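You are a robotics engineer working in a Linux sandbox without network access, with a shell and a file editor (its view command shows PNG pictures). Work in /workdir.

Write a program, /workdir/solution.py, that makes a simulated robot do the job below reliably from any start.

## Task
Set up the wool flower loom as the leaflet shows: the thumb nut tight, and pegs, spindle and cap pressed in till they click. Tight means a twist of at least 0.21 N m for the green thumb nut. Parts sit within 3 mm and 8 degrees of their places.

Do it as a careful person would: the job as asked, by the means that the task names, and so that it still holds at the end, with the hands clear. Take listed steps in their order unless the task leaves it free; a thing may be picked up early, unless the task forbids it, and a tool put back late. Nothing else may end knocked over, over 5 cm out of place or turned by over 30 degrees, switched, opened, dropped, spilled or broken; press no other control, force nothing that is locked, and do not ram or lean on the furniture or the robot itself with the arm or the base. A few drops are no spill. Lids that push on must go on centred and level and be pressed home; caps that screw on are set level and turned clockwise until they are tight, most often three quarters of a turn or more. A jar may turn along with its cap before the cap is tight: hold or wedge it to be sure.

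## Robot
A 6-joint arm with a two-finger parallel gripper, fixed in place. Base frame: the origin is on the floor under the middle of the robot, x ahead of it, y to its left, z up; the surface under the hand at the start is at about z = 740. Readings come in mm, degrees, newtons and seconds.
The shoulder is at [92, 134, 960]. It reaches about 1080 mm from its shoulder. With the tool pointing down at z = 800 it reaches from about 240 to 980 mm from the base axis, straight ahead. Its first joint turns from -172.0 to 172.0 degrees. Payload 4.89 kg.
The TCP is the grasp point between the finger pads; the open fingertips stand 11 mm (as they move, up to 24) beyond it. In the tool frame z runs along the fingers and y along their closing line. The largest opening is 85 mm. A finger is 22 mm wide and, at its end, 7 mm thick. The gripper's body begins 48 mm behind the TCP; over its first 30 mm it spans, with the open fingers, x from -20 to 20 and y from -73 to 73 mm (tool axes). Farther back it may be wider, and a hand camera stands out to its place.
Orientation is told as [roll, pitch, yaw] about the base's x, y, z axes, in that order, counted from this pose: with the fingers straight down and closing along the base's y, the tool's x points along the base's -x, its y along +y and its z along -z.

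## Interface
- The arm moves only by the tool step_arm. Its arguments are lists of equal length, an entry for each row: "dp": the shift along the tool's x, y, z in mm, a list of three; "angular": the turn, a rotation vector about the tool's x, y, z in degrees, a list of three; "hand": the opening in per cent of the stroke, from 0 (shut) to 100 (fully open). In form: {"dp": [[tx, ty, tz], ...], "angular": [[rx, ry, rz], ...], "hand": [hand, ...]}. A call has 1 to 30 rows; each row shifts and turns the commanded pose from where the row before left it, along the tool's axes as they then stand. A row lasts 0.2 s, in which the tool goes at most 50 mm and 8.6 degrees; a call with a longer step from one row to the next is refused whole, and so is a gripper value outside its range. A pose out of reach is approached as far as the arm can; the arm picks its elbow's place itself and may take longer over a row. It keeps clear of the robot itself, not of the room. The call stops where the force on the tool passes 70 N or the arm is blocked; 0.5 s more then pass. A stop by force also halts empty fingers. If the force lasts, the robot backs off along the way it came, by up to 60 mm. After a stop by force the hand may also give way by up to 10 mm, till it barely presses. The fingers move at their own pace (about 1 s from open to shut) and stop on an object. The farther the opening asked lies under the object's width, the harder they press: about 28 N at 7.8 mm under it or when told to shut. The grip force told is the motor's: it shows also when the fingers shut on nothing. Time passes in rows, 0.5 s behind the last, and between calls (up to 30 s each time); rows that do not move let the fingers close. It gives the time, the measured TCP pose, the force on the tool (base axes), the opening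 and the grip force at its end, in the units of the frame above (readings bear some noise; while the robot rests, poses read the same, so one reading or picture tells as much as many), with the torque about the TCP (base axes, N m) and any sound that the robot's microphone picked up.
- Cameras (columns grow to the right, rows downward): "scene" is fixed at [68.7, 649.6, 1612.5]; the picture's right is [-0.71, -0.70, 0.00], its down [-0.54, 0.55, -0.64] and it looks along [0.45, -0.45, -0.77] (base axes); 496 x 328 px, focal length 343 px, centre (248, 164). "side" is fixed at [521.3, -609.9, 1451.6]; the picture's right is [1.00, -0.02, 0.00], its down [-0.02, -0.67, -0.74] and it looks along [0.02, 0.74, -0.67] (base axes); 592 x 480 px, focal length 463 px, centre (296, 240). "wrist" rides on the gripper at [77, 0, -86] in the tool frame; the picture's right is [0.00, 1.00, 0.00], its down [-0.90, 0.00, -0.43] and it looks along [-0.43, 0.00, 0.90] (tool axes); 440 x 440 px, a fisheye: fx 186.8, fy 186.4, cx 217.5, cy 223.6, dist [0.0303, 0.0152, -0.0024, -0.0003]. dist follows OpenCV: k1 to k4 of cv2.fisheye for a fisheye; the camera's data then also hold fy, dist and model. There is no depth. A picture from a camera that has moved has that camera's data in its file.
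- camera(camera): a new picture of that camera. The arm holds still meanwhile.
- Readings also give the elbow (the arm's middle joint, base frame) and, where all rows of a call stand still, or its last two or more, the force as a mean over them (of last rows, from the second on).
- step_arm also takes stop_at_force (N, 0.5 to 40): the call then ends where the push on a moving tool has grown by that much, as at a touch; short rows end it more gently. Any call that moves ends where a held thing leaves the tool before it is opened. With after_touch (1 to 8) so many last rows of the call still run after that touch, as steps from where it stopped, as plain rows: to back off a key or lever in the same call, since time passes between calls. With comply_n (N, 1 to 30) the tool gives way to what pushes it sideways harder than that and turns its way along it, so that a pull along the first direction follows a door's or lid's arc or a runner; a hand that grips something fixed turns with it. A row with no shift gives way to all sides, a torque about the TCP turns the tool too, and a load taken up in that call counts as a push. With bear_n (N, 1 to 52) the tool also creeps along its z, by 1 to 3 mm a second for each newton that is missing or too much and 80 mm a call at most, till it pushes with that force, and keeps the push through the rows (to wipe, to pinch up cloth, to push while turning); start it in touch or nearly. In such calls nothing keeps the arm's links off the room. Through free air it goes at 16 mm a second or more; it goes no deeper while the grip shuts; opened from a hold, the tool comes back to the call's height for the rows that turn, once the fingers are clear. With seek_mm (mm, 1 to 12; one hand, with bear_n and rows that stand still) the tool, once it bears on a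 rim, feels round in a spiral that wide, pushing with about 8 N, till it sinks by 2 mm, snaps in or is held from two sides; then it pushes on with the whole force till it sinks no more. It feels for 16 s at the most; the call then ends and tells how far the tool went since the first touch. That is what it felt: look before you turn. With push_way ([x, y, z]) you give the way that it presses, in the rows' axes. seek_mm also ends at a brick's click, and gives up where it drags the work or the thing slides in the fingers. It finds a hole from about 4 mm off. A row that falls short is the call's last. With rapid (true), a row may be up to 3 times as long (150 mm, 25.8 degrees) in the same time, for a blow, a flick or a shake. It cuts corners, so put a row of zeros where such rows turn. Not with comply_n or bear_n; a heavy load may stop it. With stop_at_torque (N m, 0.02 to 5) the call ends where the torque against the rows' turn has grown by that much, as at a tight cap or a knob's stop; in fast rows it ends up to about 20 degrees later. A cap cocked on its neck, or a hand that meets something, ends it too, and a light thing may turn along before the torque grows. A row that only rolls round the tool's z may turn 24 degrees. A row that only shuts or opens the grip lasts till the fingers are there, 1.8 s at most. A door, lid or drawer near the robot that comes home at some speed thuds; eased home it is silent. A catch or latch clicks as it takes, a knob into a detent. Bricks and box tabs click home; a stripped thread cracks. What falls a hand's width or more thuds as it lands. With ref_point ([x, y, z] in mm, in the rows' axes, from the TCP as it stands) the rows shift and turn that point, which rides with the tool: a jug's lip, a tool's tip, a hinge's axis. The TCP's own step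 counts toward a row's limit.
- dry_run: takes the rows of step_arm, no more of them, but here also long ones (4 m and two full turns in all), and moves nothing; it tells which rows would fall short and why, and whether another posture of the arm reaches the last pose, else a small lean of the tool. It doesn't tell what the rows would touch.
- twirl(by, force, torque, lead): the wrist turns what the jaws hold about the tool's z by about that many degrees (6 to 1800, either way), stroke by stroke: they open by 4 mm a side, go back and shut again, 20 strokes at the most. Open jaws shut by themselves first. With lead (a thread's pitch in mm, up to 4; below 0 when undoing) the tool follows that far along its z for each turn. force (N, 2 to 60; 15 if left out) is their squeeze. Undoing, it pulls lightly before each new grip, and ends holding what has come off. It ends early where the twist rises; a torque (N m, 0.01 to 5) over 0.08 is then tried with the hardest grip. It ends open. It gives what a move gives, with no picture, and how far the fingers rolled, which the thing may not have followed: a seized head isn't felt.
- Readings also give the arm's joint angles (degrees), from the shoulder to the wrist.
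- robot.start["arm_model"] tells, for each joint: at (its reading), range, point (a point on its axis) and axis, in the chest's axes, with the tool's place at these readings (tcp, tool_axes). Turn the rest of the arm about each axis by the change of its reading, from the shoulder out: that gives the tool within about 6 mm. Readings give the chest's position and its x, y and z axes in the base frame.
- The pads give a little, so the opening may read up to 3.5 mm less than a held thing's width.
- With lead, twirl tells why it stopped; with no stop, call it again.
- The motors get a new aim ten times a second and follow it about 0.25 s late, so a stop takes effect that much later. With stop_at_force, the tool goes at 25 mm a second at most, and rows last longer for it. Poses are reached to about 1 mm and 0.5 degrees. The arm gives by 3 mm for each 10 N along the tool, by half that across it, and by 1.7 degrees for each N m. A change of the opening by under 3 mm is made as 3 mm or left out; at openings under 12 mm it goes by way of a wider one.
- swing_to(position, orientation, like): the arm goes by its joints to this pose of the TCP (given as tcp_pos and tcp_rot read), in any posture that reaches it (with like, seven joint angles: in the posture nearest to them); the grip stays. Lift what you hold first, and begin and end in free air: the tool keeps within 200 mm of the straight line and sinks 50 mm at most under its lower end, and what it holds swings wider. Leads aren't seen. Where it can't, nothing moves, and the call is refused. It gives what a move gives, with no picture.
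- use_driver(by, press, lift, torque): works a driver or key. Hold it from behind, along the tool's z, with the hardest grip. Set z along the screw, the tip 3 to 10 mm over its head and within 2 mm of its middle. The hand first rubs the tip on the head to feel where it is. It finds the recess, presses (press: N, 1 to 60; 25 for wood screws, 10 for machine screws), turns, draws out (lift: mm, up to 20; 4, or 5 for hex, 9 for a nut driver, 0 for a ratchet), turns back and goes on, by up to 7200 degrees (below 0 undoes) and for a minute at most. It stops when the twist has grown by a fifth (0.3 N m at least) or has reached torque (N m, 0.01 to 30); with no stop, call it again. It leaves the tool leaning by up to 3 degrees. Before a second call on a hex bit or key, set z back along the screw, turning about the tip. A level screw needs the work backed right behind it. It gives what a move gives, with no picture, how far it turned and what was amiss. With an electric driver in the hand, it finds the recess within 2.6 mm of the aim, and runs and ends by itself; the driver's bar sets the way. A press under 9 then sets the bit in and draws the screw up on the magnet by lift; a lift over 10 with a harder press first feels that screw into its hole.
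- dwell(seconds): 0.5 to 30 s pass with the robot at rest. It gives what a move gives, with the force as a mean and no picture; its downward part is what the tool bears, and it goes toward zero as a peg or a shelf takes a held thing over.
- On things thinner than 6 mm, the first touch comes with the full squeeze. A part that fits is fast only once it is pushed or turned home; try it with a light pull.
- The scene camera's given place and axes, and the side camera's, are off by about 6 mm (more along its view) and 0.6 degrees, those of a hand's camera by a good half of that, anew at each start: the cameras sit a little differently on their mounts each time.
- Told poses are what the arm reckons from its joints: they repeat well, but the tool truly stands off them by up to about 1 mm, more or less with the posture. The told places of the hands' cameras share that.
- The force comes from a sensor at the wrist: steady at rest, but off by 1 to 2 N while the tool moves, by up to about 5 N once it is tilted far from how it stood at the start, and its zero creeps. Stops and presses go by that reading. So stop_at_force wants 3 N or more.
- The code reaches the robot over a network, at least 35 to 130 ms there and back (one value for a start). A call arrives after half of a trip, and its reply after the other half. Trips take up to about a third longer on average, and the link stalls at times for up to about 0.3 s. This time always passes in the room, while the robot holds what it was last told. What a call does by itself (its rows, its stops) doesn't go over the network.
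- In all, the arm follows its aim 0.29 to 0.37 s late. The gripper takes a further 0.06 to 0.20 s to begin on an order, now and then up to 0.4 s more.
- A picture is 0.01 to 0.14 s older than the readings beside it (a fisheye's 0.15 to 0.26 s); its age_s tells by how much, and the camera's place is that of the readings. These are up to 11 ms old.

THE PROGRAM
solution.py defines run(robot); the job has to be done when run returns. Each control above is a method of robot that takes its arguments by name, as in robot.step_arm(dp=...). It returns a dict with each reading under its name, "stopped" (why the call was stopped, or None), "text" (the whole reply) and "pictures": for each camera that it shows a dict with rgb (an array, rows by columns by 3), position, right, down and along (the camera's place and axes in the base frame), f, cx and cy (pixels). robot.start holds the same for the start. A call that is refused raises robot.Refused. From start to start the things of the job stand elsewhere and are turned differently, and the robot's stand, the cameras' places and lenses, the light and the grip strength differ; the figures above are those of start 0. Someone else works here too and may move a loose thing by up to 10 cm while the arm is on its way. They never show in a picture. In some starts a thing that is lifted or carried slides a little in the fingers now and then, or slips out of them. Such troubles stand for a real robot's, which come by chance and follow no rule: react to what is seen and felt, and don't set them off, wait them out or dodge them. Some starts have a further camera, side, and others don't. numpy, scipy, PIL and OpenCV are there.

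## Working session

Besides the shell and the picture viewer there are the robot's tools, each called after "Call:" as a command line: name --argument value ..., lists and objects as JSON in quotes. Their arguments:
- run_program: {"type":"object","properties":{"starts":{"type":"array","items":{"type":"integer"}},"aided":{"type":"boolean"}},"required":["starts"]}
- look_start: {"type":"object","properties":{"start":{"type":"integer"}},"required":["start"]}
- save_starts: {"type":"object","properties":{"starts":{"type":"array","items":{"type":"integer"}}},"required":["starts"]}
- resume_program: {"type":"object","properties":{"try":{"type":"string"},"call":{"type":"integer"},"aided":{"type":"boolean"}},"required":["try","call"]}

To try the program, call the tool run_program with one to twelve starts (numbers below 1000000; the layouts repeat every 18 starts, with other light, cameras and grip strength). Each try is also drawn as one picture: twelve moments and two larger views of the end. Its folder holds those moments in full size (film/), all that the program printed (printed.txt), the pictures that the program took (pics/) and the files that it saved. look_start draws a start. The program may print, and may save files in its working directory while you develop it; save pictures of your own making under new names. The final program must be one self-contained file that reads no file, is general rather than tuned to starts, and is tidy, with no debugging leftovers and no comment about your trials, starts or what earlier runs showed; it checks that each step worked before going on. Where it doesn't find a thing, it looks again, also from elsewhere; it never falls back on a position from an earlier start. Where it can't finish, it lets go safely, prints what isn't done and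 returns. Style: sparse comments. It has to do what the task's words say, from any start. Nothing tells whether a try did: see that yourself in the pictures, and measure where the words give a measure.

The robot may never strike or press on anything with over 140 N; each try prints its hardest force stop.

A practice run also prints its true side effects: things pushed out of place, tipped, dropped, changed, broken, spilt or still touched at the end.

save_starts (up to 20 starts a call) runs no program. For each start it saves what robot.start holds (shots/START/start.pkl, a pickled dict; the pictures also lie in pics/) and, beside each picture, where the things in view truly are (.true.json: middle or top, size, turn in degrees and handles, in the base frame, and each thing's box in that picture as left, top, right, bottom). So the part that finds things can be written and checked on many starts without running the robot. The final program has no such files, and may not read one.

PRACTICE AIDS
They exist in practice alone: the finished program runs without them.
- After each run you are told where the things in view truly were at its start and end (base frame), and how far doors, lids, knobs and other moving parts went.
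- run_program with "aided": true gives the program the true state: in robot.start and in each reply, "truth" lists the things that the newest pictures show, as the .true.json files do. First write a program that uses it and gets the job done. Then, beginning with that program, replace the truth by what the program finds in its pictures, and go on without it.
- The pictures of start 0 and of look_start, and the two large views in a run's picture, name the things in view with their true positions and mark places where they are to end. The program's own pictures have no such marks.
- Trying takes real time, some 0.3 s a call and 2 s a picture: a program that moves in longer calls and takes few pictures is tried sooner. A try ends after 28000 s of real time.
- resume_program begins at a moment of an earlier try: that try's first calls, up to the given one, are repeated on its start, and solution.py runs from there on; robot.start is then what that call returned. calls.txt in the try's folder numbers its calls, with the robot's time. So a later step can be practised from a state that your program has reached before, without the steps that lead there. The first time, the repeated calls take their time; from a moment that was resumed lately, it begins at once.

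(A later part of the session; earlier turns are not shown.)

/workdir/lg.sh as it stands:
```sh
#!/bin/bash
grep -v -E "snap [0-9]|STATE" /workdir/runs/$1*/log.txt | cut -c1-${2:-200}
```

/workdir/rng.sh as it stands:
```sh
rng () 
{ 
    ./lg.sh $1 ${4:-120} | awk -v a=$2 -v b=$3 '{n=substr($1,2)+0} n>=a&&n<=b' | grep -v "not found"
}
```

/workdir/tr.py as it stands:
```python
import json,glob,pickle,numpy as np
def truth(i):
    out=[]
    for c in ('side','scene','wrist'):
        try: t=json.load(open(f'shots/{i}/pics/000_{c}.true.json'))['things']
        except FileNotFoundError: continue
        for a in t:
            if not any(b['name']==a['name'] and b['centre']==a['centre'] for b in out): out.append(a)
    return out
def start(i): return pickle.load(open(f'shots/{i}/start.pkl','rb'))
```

View /workdir/runs/051_start219/film.png

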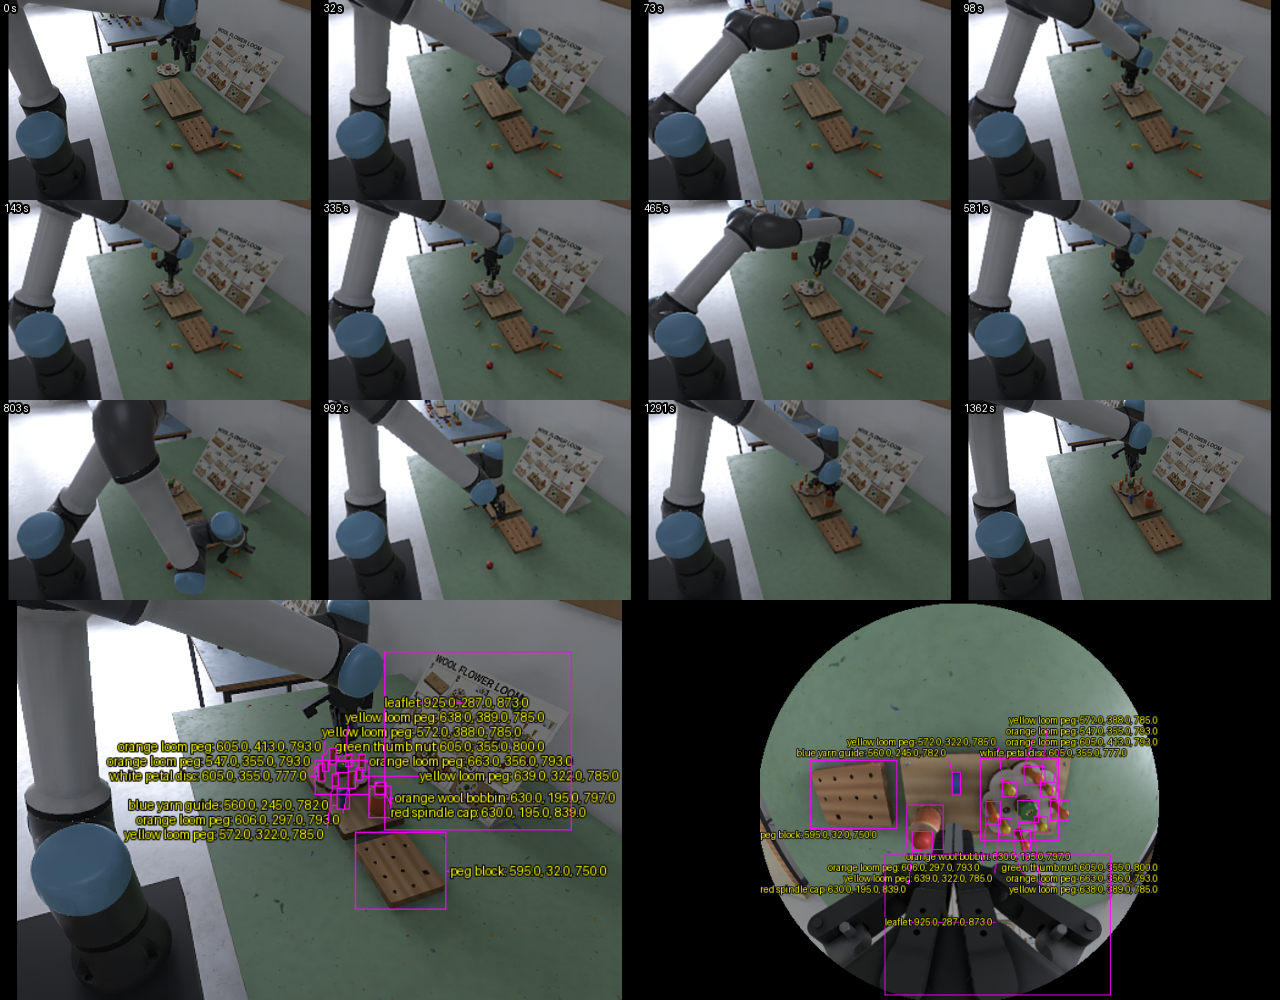

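```bash
cd /workdir; cat src/f_eye.py src/f_find.py
```

```text
SURVEY_HEIGHT = 215
WRIST_SKIN = np.vstack([skin(piece, 12) for piece in WRIST_PIECES])


@lru_cache(maxsize=200)
def hand_skin(*openings):
    """Points on the fingers and on the gripper's body, at all these openings."""
    return (np.vstack([skin(piece, 3) for opening in openings for piece in finger_pieces(opening)]),
            np.vstack([skin(piece, 6) for opening in openings for piece in body_pieces(opening)]))


class Worker:
    """Getting about the table and looking at it."""

    def __init__(self, robot):
        self.robot = robot
        self.arm = Arm(robot)
        self.room = Room()
        self.mount = np.zeros(6)
        self.table_colour = None
        self.load = np.zeros((0, 3))

    def snap(self):
        picture = self.robot.camera(camera='wrist')['pictures']['wrist']
        return View(picture, self.mount, self.arm.pose, self.arm.opening, self.table_colour)

    def fits(self, pose, opening, relief, margin, air=0.0, strain=0.0):
        """Whether the arm reaches the pose with the fingers margin away from things, and all of it air above them."""
        spare, wrist = self.arm.kin.solve(pose)
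        if spare < -strain:
            return False
        fingers, body = hand_skin(*np.round(np.atleast_1d(opening)))
        wide = max(margin, 4)
        return (relief.gap(pose.world(fingers), margin, air > 0) > max(air, 1)
                and relief.gap(pose.world(body), wide) > max(air, 3)
                and relief.gap(pose.world(WRIST_SKIN), wide + 4) > max(air, 6)
                and relief.gap(wrist, 50) > 60)

    def open_way(self, stations, relief, air):
        now = self.arm.opening
        told = now if len(self.load) else self.arm.hand * 0.85
        openings = np.linspace(told, now, 1 + int((abs(told - now) + 38) / 43))
        for a, b in zip(stations, stations[1:]):
            count = int(max(np.linalg.norm(b.p - a.p) / 15, abs(b.yaw - a.yaw) / 6, abs(b.lean - a.lean) / 6)) + 1
            for i in range(count + 1):
                pose = a.towards(b, i / count)
                if not self.fits(pose, openings, relief, 12, air, 4) or relief.gap(pose.world(self.load), 12) < air:
                    return False
        return True

    def plan(self, here, goal, relief, air):
        """The lowest free way across, or None."""
        middle = here.towards(goal, 0.5)
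        radius = np.hypot(*middle.p[:2])
        inner = Pose(middle.p * np.clip(radius, 560, 780) / radius, middle.yaw)
        ways = [[here, goal], [here, inner, goal], [here, Pose(inner.p, here.yaw), Pose(inner.p, goal.yaw), goal]]
        for z in np.arange(min(here.p[2], goal.p[2]), max(here.p[2], goal.p[2], self.room.table + 330) + 12, 12):
            for way in ways:
                way = [s.lifted(max(z, s.p[2]) if s is here or s is goal else z) for s in way]
                if self.open_way(way, relief, air):
                    return way
        return None

    def travel(self, goal, air=15, extra=()):
        """Goes up, across and down to the goal."""
        arm, room = self.arm, self.room
        here, goal = arm.aim, arm.kin.unwound(goal)
        way = apart(here.p, goal.p) > 40 and self.plan(here, goal, room.relief(extra=[*extra, *room.berths(ROAM)]), air)
        way = way or self.plan(here, goal, room.relief(extra=extra), air)
        if not way:
            raise Failed('no free way for the arm')
        step, turn_step = (25, 6) if len(self.load) else (45, 8)
        if not arm.move(way[0], *way, way[-1], goal, step=step, turn_step=turn_step, settle=2):
            raise Failed('the arm was stopped on its way: %s' % arm.stopped)

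    def vantage(self, point, height, yaw=None):
        """A free pose with the camera above the point, or as nearly so as the arm reaches."""
        relief, out = self.room.relief(), bearing(point)
        wish = self.arm.aim.yaw if yaw is None else yaw
        for back, lean, rise in ((0, 0, 0), (0, 0, 30), (0, 20, 20), (50, 20, 20), (100, 25, 20), (160, 30, 30), (0, 0, 120),
                                 (110, 0, 20), (160, 0, 20), (220, 30, 30), (300, 35, 30), (400, 35, 60), (300, 0, 120)):
            yaws = sorted(out + np.arange(-150, 151, 30), key=lambda a: abs(a - wish)) if lean == 0 else [out]
            for a in yaws:
                eye = at_height(point, self.room.table + height + rise) - back * heading(out)
                pose = self.arm.kin.unwound(pose_with(CAMERA, eye, a, lean))
                if self.fits(pose, 85, relief, 12, 16) and self.fits(pose, (45, 5), relief, 12, 5) \
                        and self.arm.kin.solve(pose.shifted(50 * UP))[0] > 0:
                    return pose
        raise Failed('no place to look from')

    def survey(self, again):
        """Looks over the whole table; each repeat looks from other places."""
        dx, dy, yaw = [(0, 0, -90), (-110, 110, 90), (60, -70, -90), (-60, 40, 0)][again % 4]
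        places = [np.array([640.0 + dx, y + dy]) for y in range(-260, 621, 220)]
        self.arm.set_opening(85)
        views = []
        for place in places if self.arm.p[1] < 200 else places[::-1]:
            place *= min(1.0, 900 / np.hypot(*place))
            self.travel(Pose(at_height(place, self.room.table + SURVEY_HEIGHT), yaw), air=40)
            views.append(self.snap())
        if self.table_colour is None:
            self.table_colour = np.median([v.table_colour for v in views], 0)
        self.room.read_survey(views)
        return views

    def calibrate(self):
        """Finds how the camera truly sits on the hand, and the boards' exact poses, from their holes."""
        room = self.room
        names = ['base'] + ['block'] * (room.block is not None)
        aim = on_board(room.base, (-10, -100))
        out = self.arm.kin.pan(Pose(aim, 0))
        views = []
        self.arm.set_opening(0)
        for yaw, lean, height in ((0, 25, 180), (0, -30, 160), (90, 25, 180), (150, 0, 175), (60, 0, 175),
                                  (-30, 0, 175), (-120, 0, 175), (-90, 25, 180), (-90, -30, 160)):
            eye = aim + height * UP - height * np.tan(np.radians(lean + (8 if lean else 0))) * heading(out + yaw)
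            for rise in range(0, 100, 15):
                pose = pose_with(CAMERA, eye + rise * UP, out + yaw, lean)
                if self.fits(pose, 85, room.relief(), 12, 16):
                    self.travel(pose)
                    views.append(self.snap())
                    break
        self.adjust(views, names)

    def adjust(self, views, names):
        room = self.room
        x = np.concatenate([self.mount, [0]] + [getattr(room, name)[[0, 1, 3]] for name in names])

        def poses(x):
            return [np.array([a, b, getattr(room, name)[2] + x[6], yaw])
                    for name, (a, b, yaw) in zip(names, x[7:].reshape(-1, 3))]

        def misfit(x):
            for view in views:
                view.place(x[:6])
            boards = poses(x)
            errors = [(view.project(on_board(boards[k], xy)) - pixel) / 0.25 for view, k, xy, pixel in marks]
            return np.concatenate(errors + [x[:7] / [4, 4, 4, 0.5, 0.5, 0.5, 1.5], (x[7:] - first) / 30])

        first = x[7:].copy()
        for search in (13, 4):
            marks = [(view, k, xy, view.project(spot)) for view in views for k, pose in enumerate(poses(x))
                     for xy, spot in holes_seen(view, names[k], pose, search)]
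            if sum(k == 0 for _, k, _, _ in marks) < 8:
                raise Failed("the base's holes are not found")
            x = least_squares(misfit, x, loss='soft_l1').x
            misfit(x)
        self.mount = x[:6]
        for name, pose in zip(names, poses(x)):
            getattr(room, name)[[0, 1, 3]] = pose[[0, 1, 3]]




class Finder(Worker):
    """Finding the loose parts."""

    surveys, view, doubted, fallen = 0, None, None, frozenset()
    nut_top = UP  # its two faces look alike, so this is kept track of

    def look_round(self):
        self.surveys += 1
        return self.survey(self.surveys - 1)

    def look(self, point, height=150, yaw=None):
        self.arm.set_opening(85)
        self.travel(self.vantage(point, height, yaw))
        view = self.snap()
        if not self.room.track_block(view):
            log('BLOCK moved room')
            self.look_round()
            self.travel(self.vantage(point, height, yaw))
            view = self.snap()
        self.room.read_clutter(view, 0.85)
        self.view = view
        return view

    def locate(self, kind, near=None):
        """A loose part of this kind, seen from close above."""
        room = self.room
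        for again in range(5):
            if again == 2:
                self.fallen |= {kind}
            tried = []
            for _ in range(6):
                if kind in CLUTTER:
                    places = room.spots(kind)
                else:
                    places = [room.big[kind].foot] if kind in room.big else []
                if kind in self.fallen:
                    places += [spot_of_holes(room.base)] + ([] if room.block is None else [room.block[:3]])
                places = [p for p in ([] if near is None else [near]) + places if all(apart(p, q) > 20 for q in tried)]
                if not places:
                    break
                place = at_height(places[0], room.table)
                view = self.look(place, 230 if kind in self.fallen else 150 if kind in CLUTTER else 190)
                part = self.inspect(view, kind, place) if kind in self.fallen else self.find(view, kind, place)
                if part is None:
                    tried.append(places[0])
                    continue
                near = part.at(part.length / 2)
                room.add(part)
                if apart(near, place) < 25 or kind in self.fallen:
                    return part
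            self.look_round()
            near = None
        raise Failed('the %s is not found' % kind)

    def find(self, view, kind, near):
        for search in (22, 110):
            if kind == 'disc':
                part = find_disc(view, near, search)
            elif kind == 'guide':
                part = self.find_guide(view, near, search)
            else:
                part = self.find_round(view, kind, near, search)
            if part is not None:
                return part
        return None

    def find_round(self, view, kind, near, search, besides=()):
        """The part of this kind whose outline fits best within search of near, or None."""
        room, floor = self.room, self.room.floor(near)
        others, share = room.look_alikes(kind) + list(besides), lit_share(view, kind, room.boards())

        def sight(middle, half, step):
            patch = Patch(view, at_height(middle, floor + (50 if kind == 'bobbin' else CLUTTER[kind][0])), half, step)
            return patch, patch.take(share), patch.clear * (grow(patch.draw(others), 1 / step) == 0)

        def part(x, y, yaw=0.0):
            return lying(kind, x, y, yaw, floor) if kind in LYING else Part(kind, [x, y, floor])

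        def shape(*values):
            return part(*values).shape()

        x = near
        for radius in (search, 20, 20):  # the later rounds free a match from the rim of the first
            patch, seen, weight = sight(x, radius + 55, 1.0)
            allowed = np.linalg.norm(patch.points[..., :2] - x[:2], axis=-1) <= radius
            score, *x = best_match(patch, shape, range(0, 360, 10) if kind in LYING else [0], seen, weight, allowed)
            if score < 0.1:
                log('not found', kind, score, near, search)
                return None
        x, floor = x if kind in LYING else x[:2], room.floor(x)
        x, agrees = fit_outline([sight(x, PROFILE[kind][-1][0] / 2 + 22, 0.5)], shape, x, (0.5, 0.5, 1.0)[:len(x)])
        log('found', kind, score, x, agrees, floor)
        return part(*x) if agrees > 0.52 else None

    def find_guide(self, view, near, search):
        """The guide, standing in the peg block."""
        def shape(x, y, yaw):
            return guide_shape(np.array([x, y, self.room.table + GUIDE_IN_BLOCK]), UP, heading(yaw))

        def sight(middle, half, step):
            patch = Patch(view, at_height(middle, self.room.table + 62), half, step)
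            return patch, patch.share('blue'), patch.clear

        patch, seen, weight = sight(near, search + 40, 1.0)
        allowed = np.linalg.norm(patch.points[..., :2] - near[:2], axis=-1) <= search
        score, *x = best_match(patch, shape, range(0, 180, 10), seen, weight, allowed)
        if score < 0.1:
            return None
        (x, y, yaw), agrees = fit_outline([sight(x, 35, 0.4)], shape, x, (0.4, 0.4, 1.0))
        log('found guide', score, x, y, yaw, agrees, self.room.guide_yaw())
        return Part('guide', [x, y, self.room.table + GUIDE_IN_BLOCK], UP, heading(yaw)) if agrees > 0.6 else None

    def blob(self, view, kind, near):
        """Where the nearest thing of a fallen part's colour shows, or None."""
        patch = Patch(view, at_height(near, self.room.floor(near) + 10), 170, 1.0)
        mask = (patch.take(fallen_share(view, kind, self.room.boards())) > 0.5) & (patch.clear > 0.9)
        mask &= grow(patch.draw(self.room.look_alikes(kind, ['boards'])), 3) == 0
        mask = cv2.morphologyEx(mask.astype(np.uint8), cv2.MORPH_OPEN, disk(2))
        _, _, stats, middles = cv2.connectedComponentsWithStats(mask)
        large = stats[:, cv2.CC_STAT_AREA] > (300 if kind in ('spindle', 'bobbin') else 110)
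        return min((patch.point(m[::-1]) for m in middles[1:][large[1:]]), key=lambda spot: apart(spot, near), default=None)

    def look_aslant(self, kind, spot, side):
        height, yaw = max(150, 115 + Part(kind, spot).length), bearing(spot) + side
        return self.look(spot - 0.63 * height * heading(yaw), self.room.floor(spot) - self.room.table + height, yaw)

    def inspect(self, view, kind, near):
        """A fallen part near a place, however it has come to lie; or None."""
        room = self.room
        if kind == 'disc':
            axes = [UP] + [unit(UP + 0.4 * heading(a)) for a in range(0, 360, 60)]
            discs = (find_disc(view, near + z * UP, 110, axis, 12) for axis in axes for z in range(0, 76, 15))
            return next(filter(None, discs), None)
        if self.blob(view, kind, near) is None:
            view = self.look_aslant(kind, near, 0)
        spot = self.blob(view, kind, near)
        if spot is None:
            return None
        ray = view.eye + np.outer((room.table + np.arange(4, 90, 2) - view.eye[2]) / (spot - view.eye)[2], spot - view.eye)
        wide = 115 if np.hypot(*spot[:2]) < 930 else 65
        views = [view] + [self.look_aslant(kind, spot, side) for side in (-wide, 0, wide)]
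        shares = [fallen_share(v, kind, room.boards()) for v in views]
        filled = [[Patch(v, p, 12, 2, None).take(share).mean() for p in ray] for v, share in zip(views, shares)]
        middle = ray[np.argmax(blur(np.sum(filled, 0, dtype=np.float32), 2))]
        ground, sights = room.relief([Part(kind, spot)], clutter=False), []
        for v, share in zip(views, shares):
            patch = Patch(v, middle, Part(kind, middle).length / 2 + 32, 0.8, None)
            hidden = np.any([ground.under(p, 0) + room.table > p[..., 2] + 2
                             for p in (patch.points + s * unit(v.eye - patch.points) for s in range(24, 90, 6))], 0)
            weight = patch.clear * ~hidden * (grow(patch.draw(room.look_alikes(kind, ['boards'])), 2) == 0)
            canvas = Wool(patch, room.boards()) if kind == 'bobbin' else patch
            sights.append((canvas, silhouette(patch, share, weight), weight.astype(np.float32)))
        part, fit = fit_pose(sights, kind, middle, ground)
        if kind == 'nut' and part.axis @ (self.nut_top + 0.3 * UP) < 0:
            part = part.flipped()
        log('inspected', part, fit, middle)
        return self.settled(part) if fit > 0.4 else None

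    def settled(self, part):
        """The part, put exactly into its normal rest if it is nearly so."""
        if part.kind == 'bobbin' and part.slope() < 0:
            part = part.flipped()
        middle, lowest = part.at(part.length / 2), part.surface()[:, 2].min()
        floor = self.room.floor(middle)
        floor = floor if abs(lowest - floor) < 5 else max(lowest, self.room.table)
        if part.kind in LYING and abs(part.slope() - LYING[part.kind][0]) < 8 and floor != lowest:
            return lying(part.kind, *middle[:2], bearing(part.axis), floor)
        if part.kind not in LYING and part.slope() > 78:
            return Part(part.kind, at_height(middle, floor), UP, unit(at_height(part.across, 0)))
        return part.moved(min(floor - lowest, 1.5) * UP)

    def still_there(self, view, part):
        """A quick check; it is not heeded twice running for a part that was found again where it had been."""
        if part.kind == 'disc':
            seen = fit_rings(view, part, [5, 5, 0.5, 0.1, 0.1, 5])
            log('still', seen and seen.foot - part.foot)
            there = seen is not None and apart(seen.foot, part.foot) < 3
        else:
            off, score = offset_of(view, part, self.room.boards())
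            log('still', part.kind, off, score)
            there = score > -0.55 and np.linalg.norm(off) < 4.5
        there = there or self.doubted is not None and apart(self.doubted, part.at(part.length / 2)) < 2
        self.doubted = None if there else part.at(part.length / 2)
        return there
```

```bash
cd /workdir; . ./rng.sh; rng 050_start202 330 368 | cut -c1-210; echo; rng 050_start203 585 625 | cut -c1-210; ls runs/050_start202 runs/050_start202/pics | head -40
```

```text
[333] touch [-0.41, 0.29, -1.5]
[336] gripped orange 12 11.5 35.1 [0.19, -0.51, -0.3]
[338] FAULT the arm was stopped on its way: FORCED DROP at [706.0, 422.0, 884.0] 
[349] poses [(0.223, [0.8, 0.48, 0.36]), (0.219, [0.83, 0.55, 0.09]), (0.418, [-0.04, 0.15, 0.99]), (0.323, [-0.12, -0.1
[349] inspected ('orange', [720.38, 315.23, 731.19], [-0.038, 0.146, 0.989], -44.7) 0.42 [717.39, 303.74, 744.2]
[349] fetch ('orange', [720.38, 315.23, 732.69], [-0.038, 0.146, 0.989], -44.7) False None None
[349] FAULT there is no room for the fingers at the orange 
[364] poses [(0.751, [-0.85, -0.53, 0.05]), (0.636, [0.82, 0.55, -0.13]), (0.743, [-0.85, -0.52, 0.01]), (0.641, [0.82, 
[364] inspected ('orange', [759.61, 349.25, 780.29], [-0.848, -0.527, 0.046], 121.8) 0.75 [745.04, 340.78, 774.2]
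[364] fetch ('orange', [759.6, 349.25, 781.64], [-0.848, -0.527, 0.05], -58.1) False None None
[364] FAULT there is no room for the fingers at the orange 

[586] rests [0.53, -0.18, -0.5]
[587] pressed [1.13, -0.08, -0.6] snap
[588] ===== 12 the bobbin
[590] found bobbin 0.87 [505.7, 691.15] 0.96 739.9
[590] fetch ('bobbin', [505.7, 691.15, 739.9], [0.0, 0.0, 1.0], 0.0) True None (53.81, 0.0, 64, 48)
[592] still bobbin [-0.5, 0.5] 0.85
[596] gripped bobbin 48 47.1 36.7 [-0.1, 0.55, 0.53]
[598] FAULT the arm was stopped on its way: FORCED DROP at [638.0, 275.0, 897.0] 
[609] poses [(0.69, [0.34, -0.13, 0.93]), (0.713, [-0.4, 0.44, -0.8]), (0.503, [0.34, -0.46, -0.82]), (0.504, [-0.29, 0.
[609] inspected ('bobbin', [611.64, 314.22, 858.51], [-0.396, 0.443, -0.804], 44.5) 0.71 [582.73, 331.48, 827.9]
[609] fetch ('bobbin', [587.88, 340.79, 810.24], [0.396, -0.443, 0.804], 44.5) False 26.45 (-0.0, -10.0, 60, 48)
[611] still bobbin [0.0, 0.0] -0.02
[615] gripped bobbin 48 0.0 26.9 [-0.75, 0.24, -0.08]
[615] MISSED the fingers shut on nothing
runs/050_start202:
calls.txt
fail.state
film
film.png
log.txt
pics
printed.txt
replies.txt
s0.state
s1.state
s2.state
s3.state
s4.state
s5.state
s6.state
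s7.state
s8.state
s9.state
solution.py
v001.pkl
v002.pkl
v003.pkl
v004.pkl
v005.pkl
v006.pkl
v007.pkl
v008.pkl
v009.pkl
v010.pkl
v011.pkl
v012.pkl
v013.pkl
v014.pkl
v015.pkl
v016.pkl
v017.pkl
v018.pkl
v019.pkl
v020.pkl
```

```bash
cd /workdir; for d in runs/04[0-8]_* runs/03[0-9]_* runs/050_*; do [ -f $d/log.txt ] || continue; grep -H -E "left the tool|lost in lifting|slipped out|has slid" $d/log.txt | grep -v FORCED | cut -c1-170; done | sed 's/runs\///' | awk '!s[$0]++' | head -60; cat src/d_arm.py | sed -n 60,157p
```

```text
040_start116/log.txt:[310] FAULT the orange was lost in lifting 
040_start118/log.txt:[39] FAULT the arm was stopped on its way: stopped in row 6: the held thing left the tool; the commanded pose is now the measured one 
040_start118/log.txt:[51] FAULT the arm was stopped on its way: stopped in row 5: the held thing left the tool; the commanded pose is now the measured one 
040_start119/log.txt:[315] FAULT the arm was stopped on its way: stopped in row 25: the held thing left the tool; the commanded pose is now the measured one 
040_start119/log.txt:[403] FAULT the arm was stopped on its way: stopped in row 8: the held thing left the tool; the commanded pose is now the measured one 
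040_start120/log.txt:[200] FAULT the arm was stopped on its way: stopped in row 20: the held thing left the tool; the commanded pose is now the measured one 
041_start126/log.txt:[60] FAULT the arm was stopped on its way: stopped in row 4: the held thing left the tool; the commanded pose is now the measured one 
041_start126/log.txt:[104] FAULT the arm was stopped on its way: stopped in row 10: the held thing left the tool; the commanded pose is now the measured one 
041_start134/log.txt:[64] FAULT the arm was stopped on its way: stopped in row 10: the held thing left the tool; the commanded pose is now the measured one 
041_start134/log.txt:[181] FAULT the arm was stopped on its way: stopped in row 4: the held thing left the tool; the commanded pose is now the measured one 
041_start134/log.txt:[203] FAULT the arm was stopped on its way: stopped in row 15: the held thing left the tool; the commanded pose is now the measured one 
042_start126/log.txt:[60] FAULT the arm was stopped on its way: stopped in row 4: the held thing left the tool; the commanded pose is now the measured one 
042_start126/log.txt:[137] FAULT the arm was stopped on its way: stopped in row 12: the held thing left the tool; the commanded pose is now the measured one 
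045_start135/log.txt:[41] FAULT the arm was stopped on its way: stopped in row 7: the held thing left the tool; the commanded pose is now the measured one 
045_start135/log.txt:[71] FAULT the arm was stopped on its way: stopped in row 16: the held thing left the tool; the commanded pose is now the measured one 
045_start137/log.txt:[40] FAULT the disc was lost in lifting 
045_start138/log.txt:[226] FAULT the arm was stopped on its way: stopped in row 8: the held thing left the tool; the commanded pose is now the measured one 
045_start141/log.txt:[133] FAULT the arm was stopped on its way: stopped in row 8: the held thing left the tool; the commanded pose is now the measured one 
048_start161/log.txt:[425] FAULT the arm was stopped on its way: stopped in row 13: the held thing left the tool; the commanded pose is now the measured one 
048_start162/log.txt:[41] FAULT the arm was stopped on its way: stopped in row 5: the held thing left the tool; the commanded pose is now the measured one 
048_start162/log.txt:[324] FAULT the arm was stopped on its way: stopped in row 11: the held thing left the tool; the commanded pose is now the measured one 
048_start165/log.txt:[99] FAULT the arm was stopped on its way: stopped in row 6: the held thing left the tool; the commanded pose is now the measured one 
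048_start188/log.txt:[41] FAULT the arm was stopped on its way: stopped in row 7: the held thing left the tool; the commanded pose is now the measured one 
048_start188/log.txt:[52] FAULT the disc was lost in lifting 
048_start188/log.txt:[122] FAULT the arm was stopped on its way: stopped in row 27: the held thing left the tool; the commanded pose is now the measured one 
031_start16/log.txt:[501] FAULT the guide was lost in lifting
031_start16/log.txt:[504] FAILED the guide was lost in lifting
036_start16/log.txt:[511] FAULT the arm was stopped on its way: stopped in row 3: the held thing left the tool; the commanded pose is now the measured one
036_start16/log.txt:[553] FAULT the arm was stopped on its way: stopped in row 3: the held thing left the tool; the commanded pose is now the measured one
036_start16/log.txt:[556] FAILED the arm was stopped on its way: stopped in row 3: the held thing left the tool; the commanded pose is now the measured one
037_start16/log.txt:[55] FAULT the disc was lost in lifting
038_start102/log.txt:[313] FAULT the arm was stopped on its way: stopped in row 12: the held thing left the tool; the commanded pose is now the measured one 
038_start109/log.txt:[94] FAULT the yellow was lost in lifting 
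038_start109/log.txt:[444] FAULT the arm was stopped on its way: stopped in row 5: the held thing left the tool; the commanded pose is now the measured one 
038_start109/log.txt:[492] FAULT the arm was stopped on its way: stopped in row 4: the held thing left the tool; the commanded pose is now the measured one 
038_start12/log.txt:[494] FAULT the arm was stopped on its way: stopped in row 7: the held thing left the tool; the commanded pose is now the measured one 
038_start12/log.txt:[553] FAULT the arm was stopped on its way: stopped in row 10: the held thing left the tool; the commanded pose is now the measured one 
039_start109/log.txt:[491] FAULT the arm was stopped on its way: stopped in row 4: the held thing left the tool; the commanded pose is now the measured one 
039_start109/log.txt:[531] FAULT the arm was stopped on its way: stopped in row 10: the held thing left the tool; the commanded pose is now the measured one 
050_start201/log.txt:[343] FAULT the arm was stopped on its way: stopped in row 7: the held thing left the tool; the commanded pose is now the measured one 
        reach = np.hypot((elbow_end - self.shoulder) @ out, elbow_end[2] - self.shoulder[2])
        cosine = (reach ** 2 - self.upper ** 2 - self.fore ** 2) / (2 * self.upper * self.fore)
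        elbow = np.degrees(np.arccos(np.clip(cosine, -1, 1)))
        roll = np.degrees(np.arctan2(-link @ pose.R[:, 1], link @ pose.R[:, 0]))
        roll = pan - pose.yaw + wrap(roll - pan + pose.yaw)
        spare = min(elbow - 18, 142 - elbow, 168 - abs(roll), 68 - np.degrees(np.arcsin(min(1.0, abs(z @ side)))))
        return spare, np.array([elbow_end - side * k for k in (-15, 60, 135, 175)] + [centre])


class Arm:
    """Moves the hand and keeps track of the pose that it was last told."""

    def __init__(self, robot):
        self.robot = robot
        self.kin = Kinematics(robot.start)
        self.hand = 100.0
        self.heard = ''
        self.read(robot.start)
        self.aim = self.pose

    def read(self, reply):
        self.reply = reply
        self.p = np.array(reply['tcp_pos'], float)
        R = Rotation.from_euler('xyz', reply['tcp_rot'], degrees=True).as_matrix() @ tool_axes(0)
        yaw = bearing(R[:, 1]) - 90
        guess = reply['joint angles'][0] - reply['joint angles'][-1]
        lean = np.degrees(np.arctan2(R[:, 2] @ heading(yaw), -R[2, 2]))
        self.pose = Pose(self.p, guess + wrap(yaw - guess), lean, R)
        self.force = np.array(reply['wrist_force'], float)
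        self.opening = reply['opening']
        self.stopped = reply['stopped']
        self.heard += str(reply.get('heard') or '')
        return reply

    def resync(self):
        self.aim = self.pose

    def follow(self, poses, **options):
        """Runs one row for each pose; False if it was stopped on the way."""
        for first in range(0, len(poses), 30):
            p, R, dp, angular = self.aim.p, self.aim.R, [], []
            for pose in poses[first:first + 30]:
                dp.append((R.T @ (pose.p - p)).tolist())
                angular.append(Rotation.from_matrix(R.T @ pose.R).as_rotvec(degrees=True).tolist())
                p, R = pose.p, pose.R
            begin = self.aim
            self.read(self.robot.step_arm(dp=dp, angular=angular, hand=[self.hand] * len(dp), **options))
            self.aim = pose
            if self.stopped or np.linalg.norm(self.p - pose.p) > 12:
                way = pose.p - begin.p
                share = (self.p - begin.p) @ way / (way @ way + 1e-9)
                self.aim = begin.towards(pose, share)
                if np.linalg.norm(self.aim.p - self.p) > 2.5 or angle_between(self.aim.R, self.pose.R) > 1.5:
                    self.resync()
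                return False
        return True

    def move(self, *stations, step=40.0, turn_step=7.5, settle=0, **options):
        poses, here = [], self.aim
        for there in stations:
            size = max(np.linalg.norm(there.p - here.p) / step,
                       np.hypot(there.yaw - here.yaw, there.lean - here.lean) / turn_step)
            count = int(np.ceil(size)) + (1 if size > 2 else 0)
            shares = np.arange(1, count + 1) / max(count, 1)
            if size > 2:
                shares = (np.arange(1, count + 1) - 0.5) / (count - 1)
                shares[-1] = 1
            poses += [here.towards(there, s) for s in shares]
            here = there
        done = self.follow(poses + [here] * max(settle, 0 if poses else 1), **options)
        if done and settle and not options:
            if np.linalg.norm(self.p - here.p) > 1.6 or angle_between(self.pose.R, here.R) > 1:
                self.resync()
                done = self.follow([here] * 3)
        return done

    def settle(self, goal):
        """Goes to a pose close by, making up for what the joints fall short."""
        self.move(goal, step=5, settle=2)
        error = goal.p - self.p
        if np.linalg.norm(error) > 0.5:
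            self.follow([goal.shifted(0.7 * np.clip(error, -1.5, 1.5))] * 2)
        self.aim = self.aim.shifted(0.5 * (self.p - self.aim.p))

    def probe(self, by, force, step=1.0):
        """Moves in a line till the force rises; True at a touch."""
        count = int(np.ceil(np.linalg.norm(by) / step))
        poses = [self.aim.shifted(np.asarray(by) * (i + 1) / count) for i in range(count)]
        return not self.follow(poses, stop_at_force=force)

    def set_opening(self, width):
        self.hand = float(np.clip(width / 0.85, 0, 100))

    def fingers(self, width):
        self.set_opening(width)
        self.follow([self.aim] * 3)
```

```bash
cd /workdir; ls runs/050_start202/pics | tail -5; ls runs/050_start202/film; cat lib.py; cat src/e_room.py
```

```text
501_wrist.png
505_wrist.json
505_wrist.png
506_wrist.json
506_wrist.png
00_0s.png
01_33s.png
02_74s.png
03_100s.png
04_125s.png
05_213s.png
06_405s.png
07_505s.png
08_627s.png
09_776s.png
10_1073s.png
11_1192s.png
import glob
for _f in sorted(glob.glob('/workdir/src/*.py')): exec(compile(open(_f).read(),_f,'exec'))
exec(open('/workdir/dv.py').read())
from tr import *
np.set_printoptions(precision=2,suppress=True,linewidth=160)
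import sys
exec(open('/workdir/dbg.py').read().replace("Worker.snap=snap",""))
def log(*a): print(*[_f(x) for x in a])
def state(p,cls=None):
    w=restore(cls or Job,None,'/workdir/runs/'+p+'.state'); return w
GRID_ORIGIN, GRID_SHAPE = np.array([200.0, -560.0]), (950, 1620)
# Small parts on the map: the height at which their outline lies, and their full height.
CLUTTER = {'yellow': (7, 16), 'orange': (7, 16), 'spindle': (9, 26), 'nut': (11, 17), 'cap': (10, 21)}
ROAM = 100  # how far a loose part may have been moved unseen
LABEL = {kind: i + 1 for i, kind in enumerate(CLUTTER)}


def cells_of(points):
    return np.clip(np.round(np.asarray(points)[..., :2] - GRID_ORIGIN).astype(int), 0, np.array(GRID_SHAPE) - 1)


def stamp(raster, points, value):
    hull = cv2.convexHull(np.round((points[:, 1::-1] - GRID_ORIGIN[::-1]) * 16).astype(np.int32))
    cv2.fillConvexPoly(raster, hull, float(value), cv2.LINE_8, 4)


def white_share(view):
    table = np.median(view.light[(view.share('table') > 0.9) & (view.clear > 0)])
    return view.share('grey') * np.clip(view.light / table * 4 - 2.2, 0, 1).astype(np.float32)


def flat_disc(radius, z):
    return lambda x, y, yaw: [circle(np.array([x, y, z]), UP, radius)]


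def holes_in_view(view, name, pose):
    """A board's holes that the view looks steeply into."""
    holes = [(GUIDE_HOLE, 5.8), (SPINDLE_HOLE, 4.4)] if name == 'base' else [(xy, 4.0) for xy in BLOCK_HOLES]
    holes = [(xy, radius, on_board(pose, xy)) for xy, radius in holes]
    return [h for h in holes if unit(view.eye - h[2])[2] > 0.72 and Patch(view, h[2], 8, 2).clear.min() > 0.9]


def holes_seen(view, name, pose, search):
    spots = [(xy, dark_spot(view, place, radius, search)) for xy, radius, place in holes_in_view(view, name, pose)]
    return [(xy, spot) for xy, spot in spots if spot is not None]


class Room:
    """Where things were last seen."""

    def __init__(self):
        self.table = 740.0
        self.base = self.block = self.leaflet = None
        self.big = {}
        self.fitted = []
        self.labels = np.zeros(GRID_SHAPE, np.uint8)
        self.top = None

    def boards(self):
        both = (self.base, BASE_SIZE), (self.block, BLOCK_SIZE)
        return [board(pose, size)[0] for pose, size in both if pose is not None]

    def solids(self, without=()):
        """All that is known by its shape."""
        pieces = [] if 'boards' in without else self.boards()
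        if self.base is not None:
            for xy, radius, height in ((BOLT, 4, BOLT_HEIGHT), (BOLT + INDEX_RADIUS * heading(INDEX_ANGLE)[:2], 3, 13)):
                pieces.append(np.vstack([circle(on_board(self.base, xy, z), UP, radius) for z in (0, height)]))
        for part in list(self.big.values()) + self.fitted:
            if part.kind not in without:
                pieces += part.shape()
        return pieces

    def floor(self, place):
        """The height of the level surface at a place."""
        discs = [part.shape()[0] for part in self.fitted if part.kind == 'disc']
        point = float(place[0]), float(place[1])
        tops = [piece[:, 2].max() for piece in self.boards() + discs
                if cv2.pointPolygonTest(cv2.convexHull(piece[:, :2].astype(np.float32)), point, False) > 0]
        return max(tops, default=self.table)

    def look_alikes(self, kind, without=()):
        """Known things that show in this kind's colour."""
        if kind in ('spindle', 'bobbin'):
            return self.solids([kind, *without]) + self.leaflet_pieces()
        pieces = self.solids(['boards', 'disc'] + ['guide'] * (kind == 'guide')) + self.leaflet_pieces()
        for part in list(self.big.values()) + self.fitted:
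            if part.kind == 'disc' and part not in self.fitted:
                pieces += part.shape()
            elif part.kind == 'disc':
                pieces += part.shape()[1:] + [circle(part.ring(r, a), UP, 10) for _, r, a in RINGS]
        return pieces

    def add(self, part):
        if part.kind in LABEL:
            self.labels[self.footprint(part.shape(), 0)] = LABEL[part.kind]
        else:
            self.big[part.kind] = part

    def remove(self, part):
        self.big.pop(part.kind, None)
        self.labels[self.footprint(part.shape(), 3)] = 0
        if part.kind not in PEGS:
            self.labels[self.labels == LABEL.get(part.kind, 0)] = 0

    def shift_up(self, by):
        self.table += by
        for pose in (self.base, self.block, self.leaflet):
            if pose is not None:
                pose[2] += by

    def leaflet_pieces(self, cut=0):
        """The leaflet with a margin round it, less cut."""
        if self.leaflet is None:
            return []
        half = LEAFLET_WIDTH / 2 + 6 - cut / 2
        steps = [box((depth - 6 + cut, LEAFLET_DEPTH), (-half, half), (0, min(2 * depth + 30, LEAFLET_HEIGHT)))
                 for depth in range(0, 135, 15)]
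        return [s @ turn(UP, self.leaflet[3]).T + self.leaflet[:3] for s in steps]

    def berths(self, width):
        """The tall loose parts with that much room round them."""
        return [np.vstack([circle(part.at(s), UP, width + np.ptp(part.shape()[0][:, 0]) / 2) for s in (0, part.length)])
                for part in self.big.values()]

    def relief(self, without=(), extra=(), clutter=True, cut=0):
        """Heights of all that stands on the table, less some loose parts."""
        heights = np.zeros(GRID_SHAPE, np.float32)
        gone = [part.kind for part in without if part.kind not in PEGS]
        for piece in sorted([*self.solids(gone), *self.leaflet_pieces(cut), *extra], key=lambda p: p[:, 2].max()):
            stamp(heights, piece, piece[:, 2].max() - self.table)
        tops = [0] + [top * (clutter and kind not in gone) for kind, (_, top) in CLUTTER.items()]
        small = np.array(tops, np.float32)[self.labels]
        for part in without:
            small[self.footprint(part.shape(), 3.5)] = 0
        return Relief(np.maximum(heights, small), self.table)

    @staticmethod
    def footprint(pieces, margin):
        mask = np.zeros(GRID_SHAPE, np.float32)
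        for piece in pieces:
            stamp(mask, piece, 1)
        return grow(mask, margin) > 0

    def spots(self, kind):
        """Places where something of this part's colour lies, the likeliest first."""
        count, _, stats, middles = cv2.connectedComponentsWithStats((self.labels == LABEL[kind]).astype(np.uint8))
        order = sorted(range(1, count), key=lambda i: -stats[i, cv2.CC_STAT_AREA])
        return [at_height(middles[i, ::-1] + GRID_ORIGIN, self.table) for i in order if stats[i, cv2.CC_STAT_AREA] > 45]

    def mosaic(self, views, image, z, hiding=()):
        """One level picture of the table from several views."""
        total = seen = 0
        for view in views:
            patch = Patch(view, [680, 250, z], (360, 720), 2.5)
            weight = patch.clear * unit(view.eye - patch.points)[..., 2] ** 8 * (1 - grow(patch.draw(hiding), 4))
            total, seen = total + weight, seen + weight * patch.take(image(view))
        return patch, (seen / (total + 1e-9)).astype(np.float32), (total > 0.002).astype(np.float32)

    def find_board(self, name, views):
        size = BASE_SIZE if name == 'base' else BLOCK_SIZE
        z = self.table + size[2]
        setattr(self, name, None)
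        patch, wood, known = self.mosaic(views, lambda v: v.share('wood'), z, self.leaflet_pieces())
        taken = grow(patch.draw([b[1::2] for b in self.boards()]), 4)
        score, x, y, yaw = best_match(patch, lambda x, y, a: board([x, y, z, a], (*size[:2], 0)),
                                      range(-90, 90, 3), wood * (1 - taken), known)
        if score > 0.45:
            setattr(self, name, np.array([x, y, z, yaw]))
            self.fit_board(name, sorted(views, key=lambda v: apart(v.eye, (x, y)))[:2])
            ways = [getattr(self, name), getattr(self, name) + [0, 0, 0, 180]]
            setattr(self, name, max(ways, key=lambda p: sum(len(holes_seen(v, name, p, 14)) for v in views)))

    def track_block(self, view):
        """Renews the loose block's pose from its holes; False if it should be in view and is not there."""
        if self.block is None:
            return True
        seen = holes_seen(view, 'block', self.block, 9)
        if len(seen) < 4:
            return len(seen) > 1 or len(holes_in_view(view, 'block', self.block)) < 6

        def misfit(x):
            return np.concatenate([(on_board([x[0], x[1], 0, x[2]], xy) - spot)[:2] for xy, spot in seen])

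        self.block[[0, 1, 3]] = least_squares(misfit, self.block[[0, 1, 3]], loss='soft_l1').x
        return True

    def read_survey(self, views):
        self.labels[:] = 0
        patch, green, known = self.mosaic(views, lambda v: v.share('table'), self.table)
        green = cv2.morphologyEx((green * known > 0.7).astype(np.uint8), cv2.MORPH_OPEN, disk(6)) > 0
        self.top = self.footprint([patch.points[green]], 0) | (False if self.top is None else self.top)
        self.find_leaflet(views)
        if self.base is None:
            self.block = None
            self.find_board('base', views)
        self.find_board('block', views)
        if self.block is not None:
            self.track_block(min(views, key=lambda v: apart(v.eye, self.block)))
        mounted = [part.kind for part in self.fitted]
        for kind, image, radius, height, least in (('disc', white_share, 66, DISC_THICK, 0.15),
                                                   ('bobbin', lambda v: part_share(v, 'bobbin'), 23, 60, 0.3),
                                                   ('guide', lambda v: v.share('blue'), 7, 68, 0.0)):
            self.big.pop(kind, None)
            if kind not in mounted:
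                patch, seen, known = self.mosaic(views, image, self.table + height, self.leaflet_pieces())
                allowed = ~self.footprint(self.leaflet_pieces() + (self.boards() if kind == 'bobbin' else []), 1)
                allowed &= ndimage.minimum_filter(self.top, 2 * radius)
                if kind == 'bobbin' and 'disc' in self.big:
                    allowed &= ~self.footprint(self.big['disc'].shape(), 1)
                score, x, y, _ = best_match(patch, flat_disc(radius, self.table + height), [0], seen, known,
                                            allowed[tuple(np.moveaxis(cells_of(patch.points), -1, 0))])
                if score > least:
                    foot = [x, y, self.table + GUIDE_IN_BLOCK * (kind == 'guide')]
                    self.big[kind] = Part(kind, foot, UP, heading(self.guide_yaw()))
        nearest = np.zeros(GRID_SHAPE, np.float32)
        for view in views:
            self.read_clutter(view, 1.25, nearest)

    def guide_yaw(self):
        return 90.0 if self.block is None else self.block[3] + 90

    def find_leaflet(self, views):
        """Finds its lower edge: a white strip with the table in front of it and at both ends."""
        patch, white, known = self.mosaic(views, white_share, self.table)
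        green = self.mosaic(views, lambda v: v.share('table'), self.table)[1]
        half, best = LEAFLET_WIDTH / 2, 2.0
        across, along = 2.5 * np.mgrid[-80:81, -100:101]
        for yaw in range(-36, 37, 2):
            c, s, _ = heading(yaw)
            depth, side = c * across + s * along, np.abs(c * along - s * across)
            zones = ((white, 0, 20, 0, half), (green, -30, -5, 0, half), (green, -5, 15, half + 8, half + 35))
            kernels = [(depth > a) & (depth < b) & (side >= low) & (side < high) for _, a, b, low, high in zones]
            score = sum(cv2.filter2D(zone[0] * known, -1, (k / k.sum()).astype(np.float32))
                        for zone, k in zip(zones, kernels))
            cell = np.unravel_index(np.argmax(score), score.shape)
            if score[cell] > best:
                best, self.leaflet = score[cell], np.array([*patch.point(cell), yaw])

    def fit_board(self, name, views):
        """Fits a board's outline from its last pose."""
        pose, size = getattr(self, name), BASE_SIZE if name == 'base' else BLOCK_SIZE
        other = [b for b in self.boards() if apart(b.mean(0), pose) > 1] + self.solids(['boards'])
        sights = []
        for view in views:
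            patch = Patch(view, pose[:3], np.hypot(*size[:2]) / 2 + 15, 1.5)
            parts = sum(patch.share(c) for c in ('orange', 'yellow', 'red', 'blue'))
            steep = unit(view.eye - patch.points)[..., 2] > 0.5
            weight = patch.clear * steep * (1 - np.clip(grow(patch.draw(other) + parts, 2), 0, 1))
            sights.append((patch, patch.share('wood'), weight))
        (x, y, yaw), _ = fit_outline(sights, lambda x, y, a: board([x, y, pose[2], a], size),
                                     pose[[0, 1, 3]], (1.2, 1.2, 0.8), 0.5)
        setattr(self, name, np.array([x, y, pose[2], yaw]))

    def read_clutter(self, view, cone, nearest=None):
        """Renews the map of small parts where the view looks down steeply enough."""
        radius = cone * (view.eye[2] - self.table)
        middle = np.round(view.eye[:2])
        found, sure = 0, None
        for kind, (level, _) in CLUTTER.items():
            patch = Patch(view, at_height(middle, self.table + level), radius, 1.0)
            hidden = grow(patch.draw(self.solids() + self.leaflet_pieces()), 1 + radius / 70 if kind == 'spindle' else 1) > 0
            mask = (patch.share(COLOUR_OF[kind]) > 0.5) & (patch.clear > 0.9)
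            if kind == 'spindle':
                mask &= ~hidden & (grow(found > 0, 2) == 0)
            else:
                mask &= grow(patch.draw(self.look_alikes(kind)), 1 + radius / 100) == 0
            mask = cv2.morphologyEx(mask.astype(np.uint8), cv2.MORPH_OPEN, disk(2.5 if kind == 'spindle' else 1.5)) > 0
            found = np.where(mask, LABEL[kind], found)
            sure = ~hidden & (patch.clear > 0.9) if sure is None else sure
        steep = unit(view.eye - patch.points)[..., 2]
        cells = tuple(np.moveaxis(cells_of(patch.points), -1, 0))
        renew = (sure | (found > 0)) & (steep > 1 / np.hypot(1, cone))
        if nearest is not None:
            renew &= steep > nearest[cells]
            nearest[cells] = np.where(renew, steep, nearest[cells])
        self.labels[cells] = np.where(renew & self.top[cells], found, self.labels[cells])


class Relief:
    """Heights above the table, for checking what the hand would touch."""

    def __init__(self, heights, table):
        self.table = table
        self.grown = {0: heights}

    def under(self, points, margin):
        if margin not in self.grown:
            kernel = disk(margin) if margin < 7 else np.ones((2 * margin + 1,) * 2, np.uint8)
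            self.grown[margin] = cv2.dilate(self.grown[0], kernel)
        cells = cells_of(points)
        return self.grown[margin][cells[..., 0], cells[..., 1]]

    def gap(self, points, margin, ground=True):
        """The least height of the points above what lies within margin of them."""
        under = self.under(points, margin)
        gaps = points[:, 2] - self.table - under
        return float(np.min(gaps if ground else gaps[under > 0], initial=1e3))
```

```bash
cd /workdir; ls runs/050_start202/pics | grep png | tr '\n' ' ' | cut -c1-2000; python3 - <<'E'
import cv2,glob,numpy as np
fs=sorted(glob.glob('/workdir/runs/050_start202/pics/*_wrist.png'))[-8:]
ims=[cv2.resize(cv2.imread(f)[70:370,70:370],None,fx=1.4,fy=1.4,interpolation=cv2.INTER_CUBIC) for f in fs]
cv2.imwrite('/workdir/pics/m202.png',np.vstack([np.hstack(ims[:4]),np.hstack(ims[4:])]))
E
```

```text
000_scene.png 000_side.png 000_wrist.png 002_wrist.png 005_wrist.png 007_wrist.png 010_wrist.png 012_wrist.png 015_wrist.png 017_wrist.png 020_wrist.png 022_wrist.png 025_wrist.png 027_wrist.png 030_wrist.png 032_wrist.png 035_wrist.png 041_wrist.png 044_wrist.png 046_wrist.png 055_wrist.png 065_wrist.png 067_wrist.png 072_wrist.png 116_wrist.png 119_wrist.png 133_wrist.png 136_wrist.png 138_wrist.png 141_wrist.png 143_wrist.png 168_wrist.png 170_wrist.png 195_wrist.png 197_wrist.png 212_wrist.png 216_wrist.png 238_wrist.png 241_wrist.png 267_wrist.png 269_wrist.png 284_wrist.png 286_wrist.png 301_wrist.png 303_wrist.png 326_wrist.png 328_wrist.png 353_wrist.png 355_wrist.png 369_wrist.png 371_wrist.png 386_wrist.png 388_wrist.png 390_wrist.png 392_wrist.png 396_wrist.png 398_wrist.png 401_wrist.png 404_wrist.png 406_wrist.png 408_wrist.png 412_wrist.png 414_wrist.png 416_wrist.png 419_wrist.png 421_wrist.png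 423_wrist.png 426_wrist.png 439_wrist.png 441_wrist.png 443_wrist.png 445_wrist.png 449_wrist.png 477_wrist.png 481_wrist.png 485_wrist.png 489_wrist.png 493_wrist.png 497_wrist.png 501_wrist.png 505_wrist.png 506_wrist.png 
```

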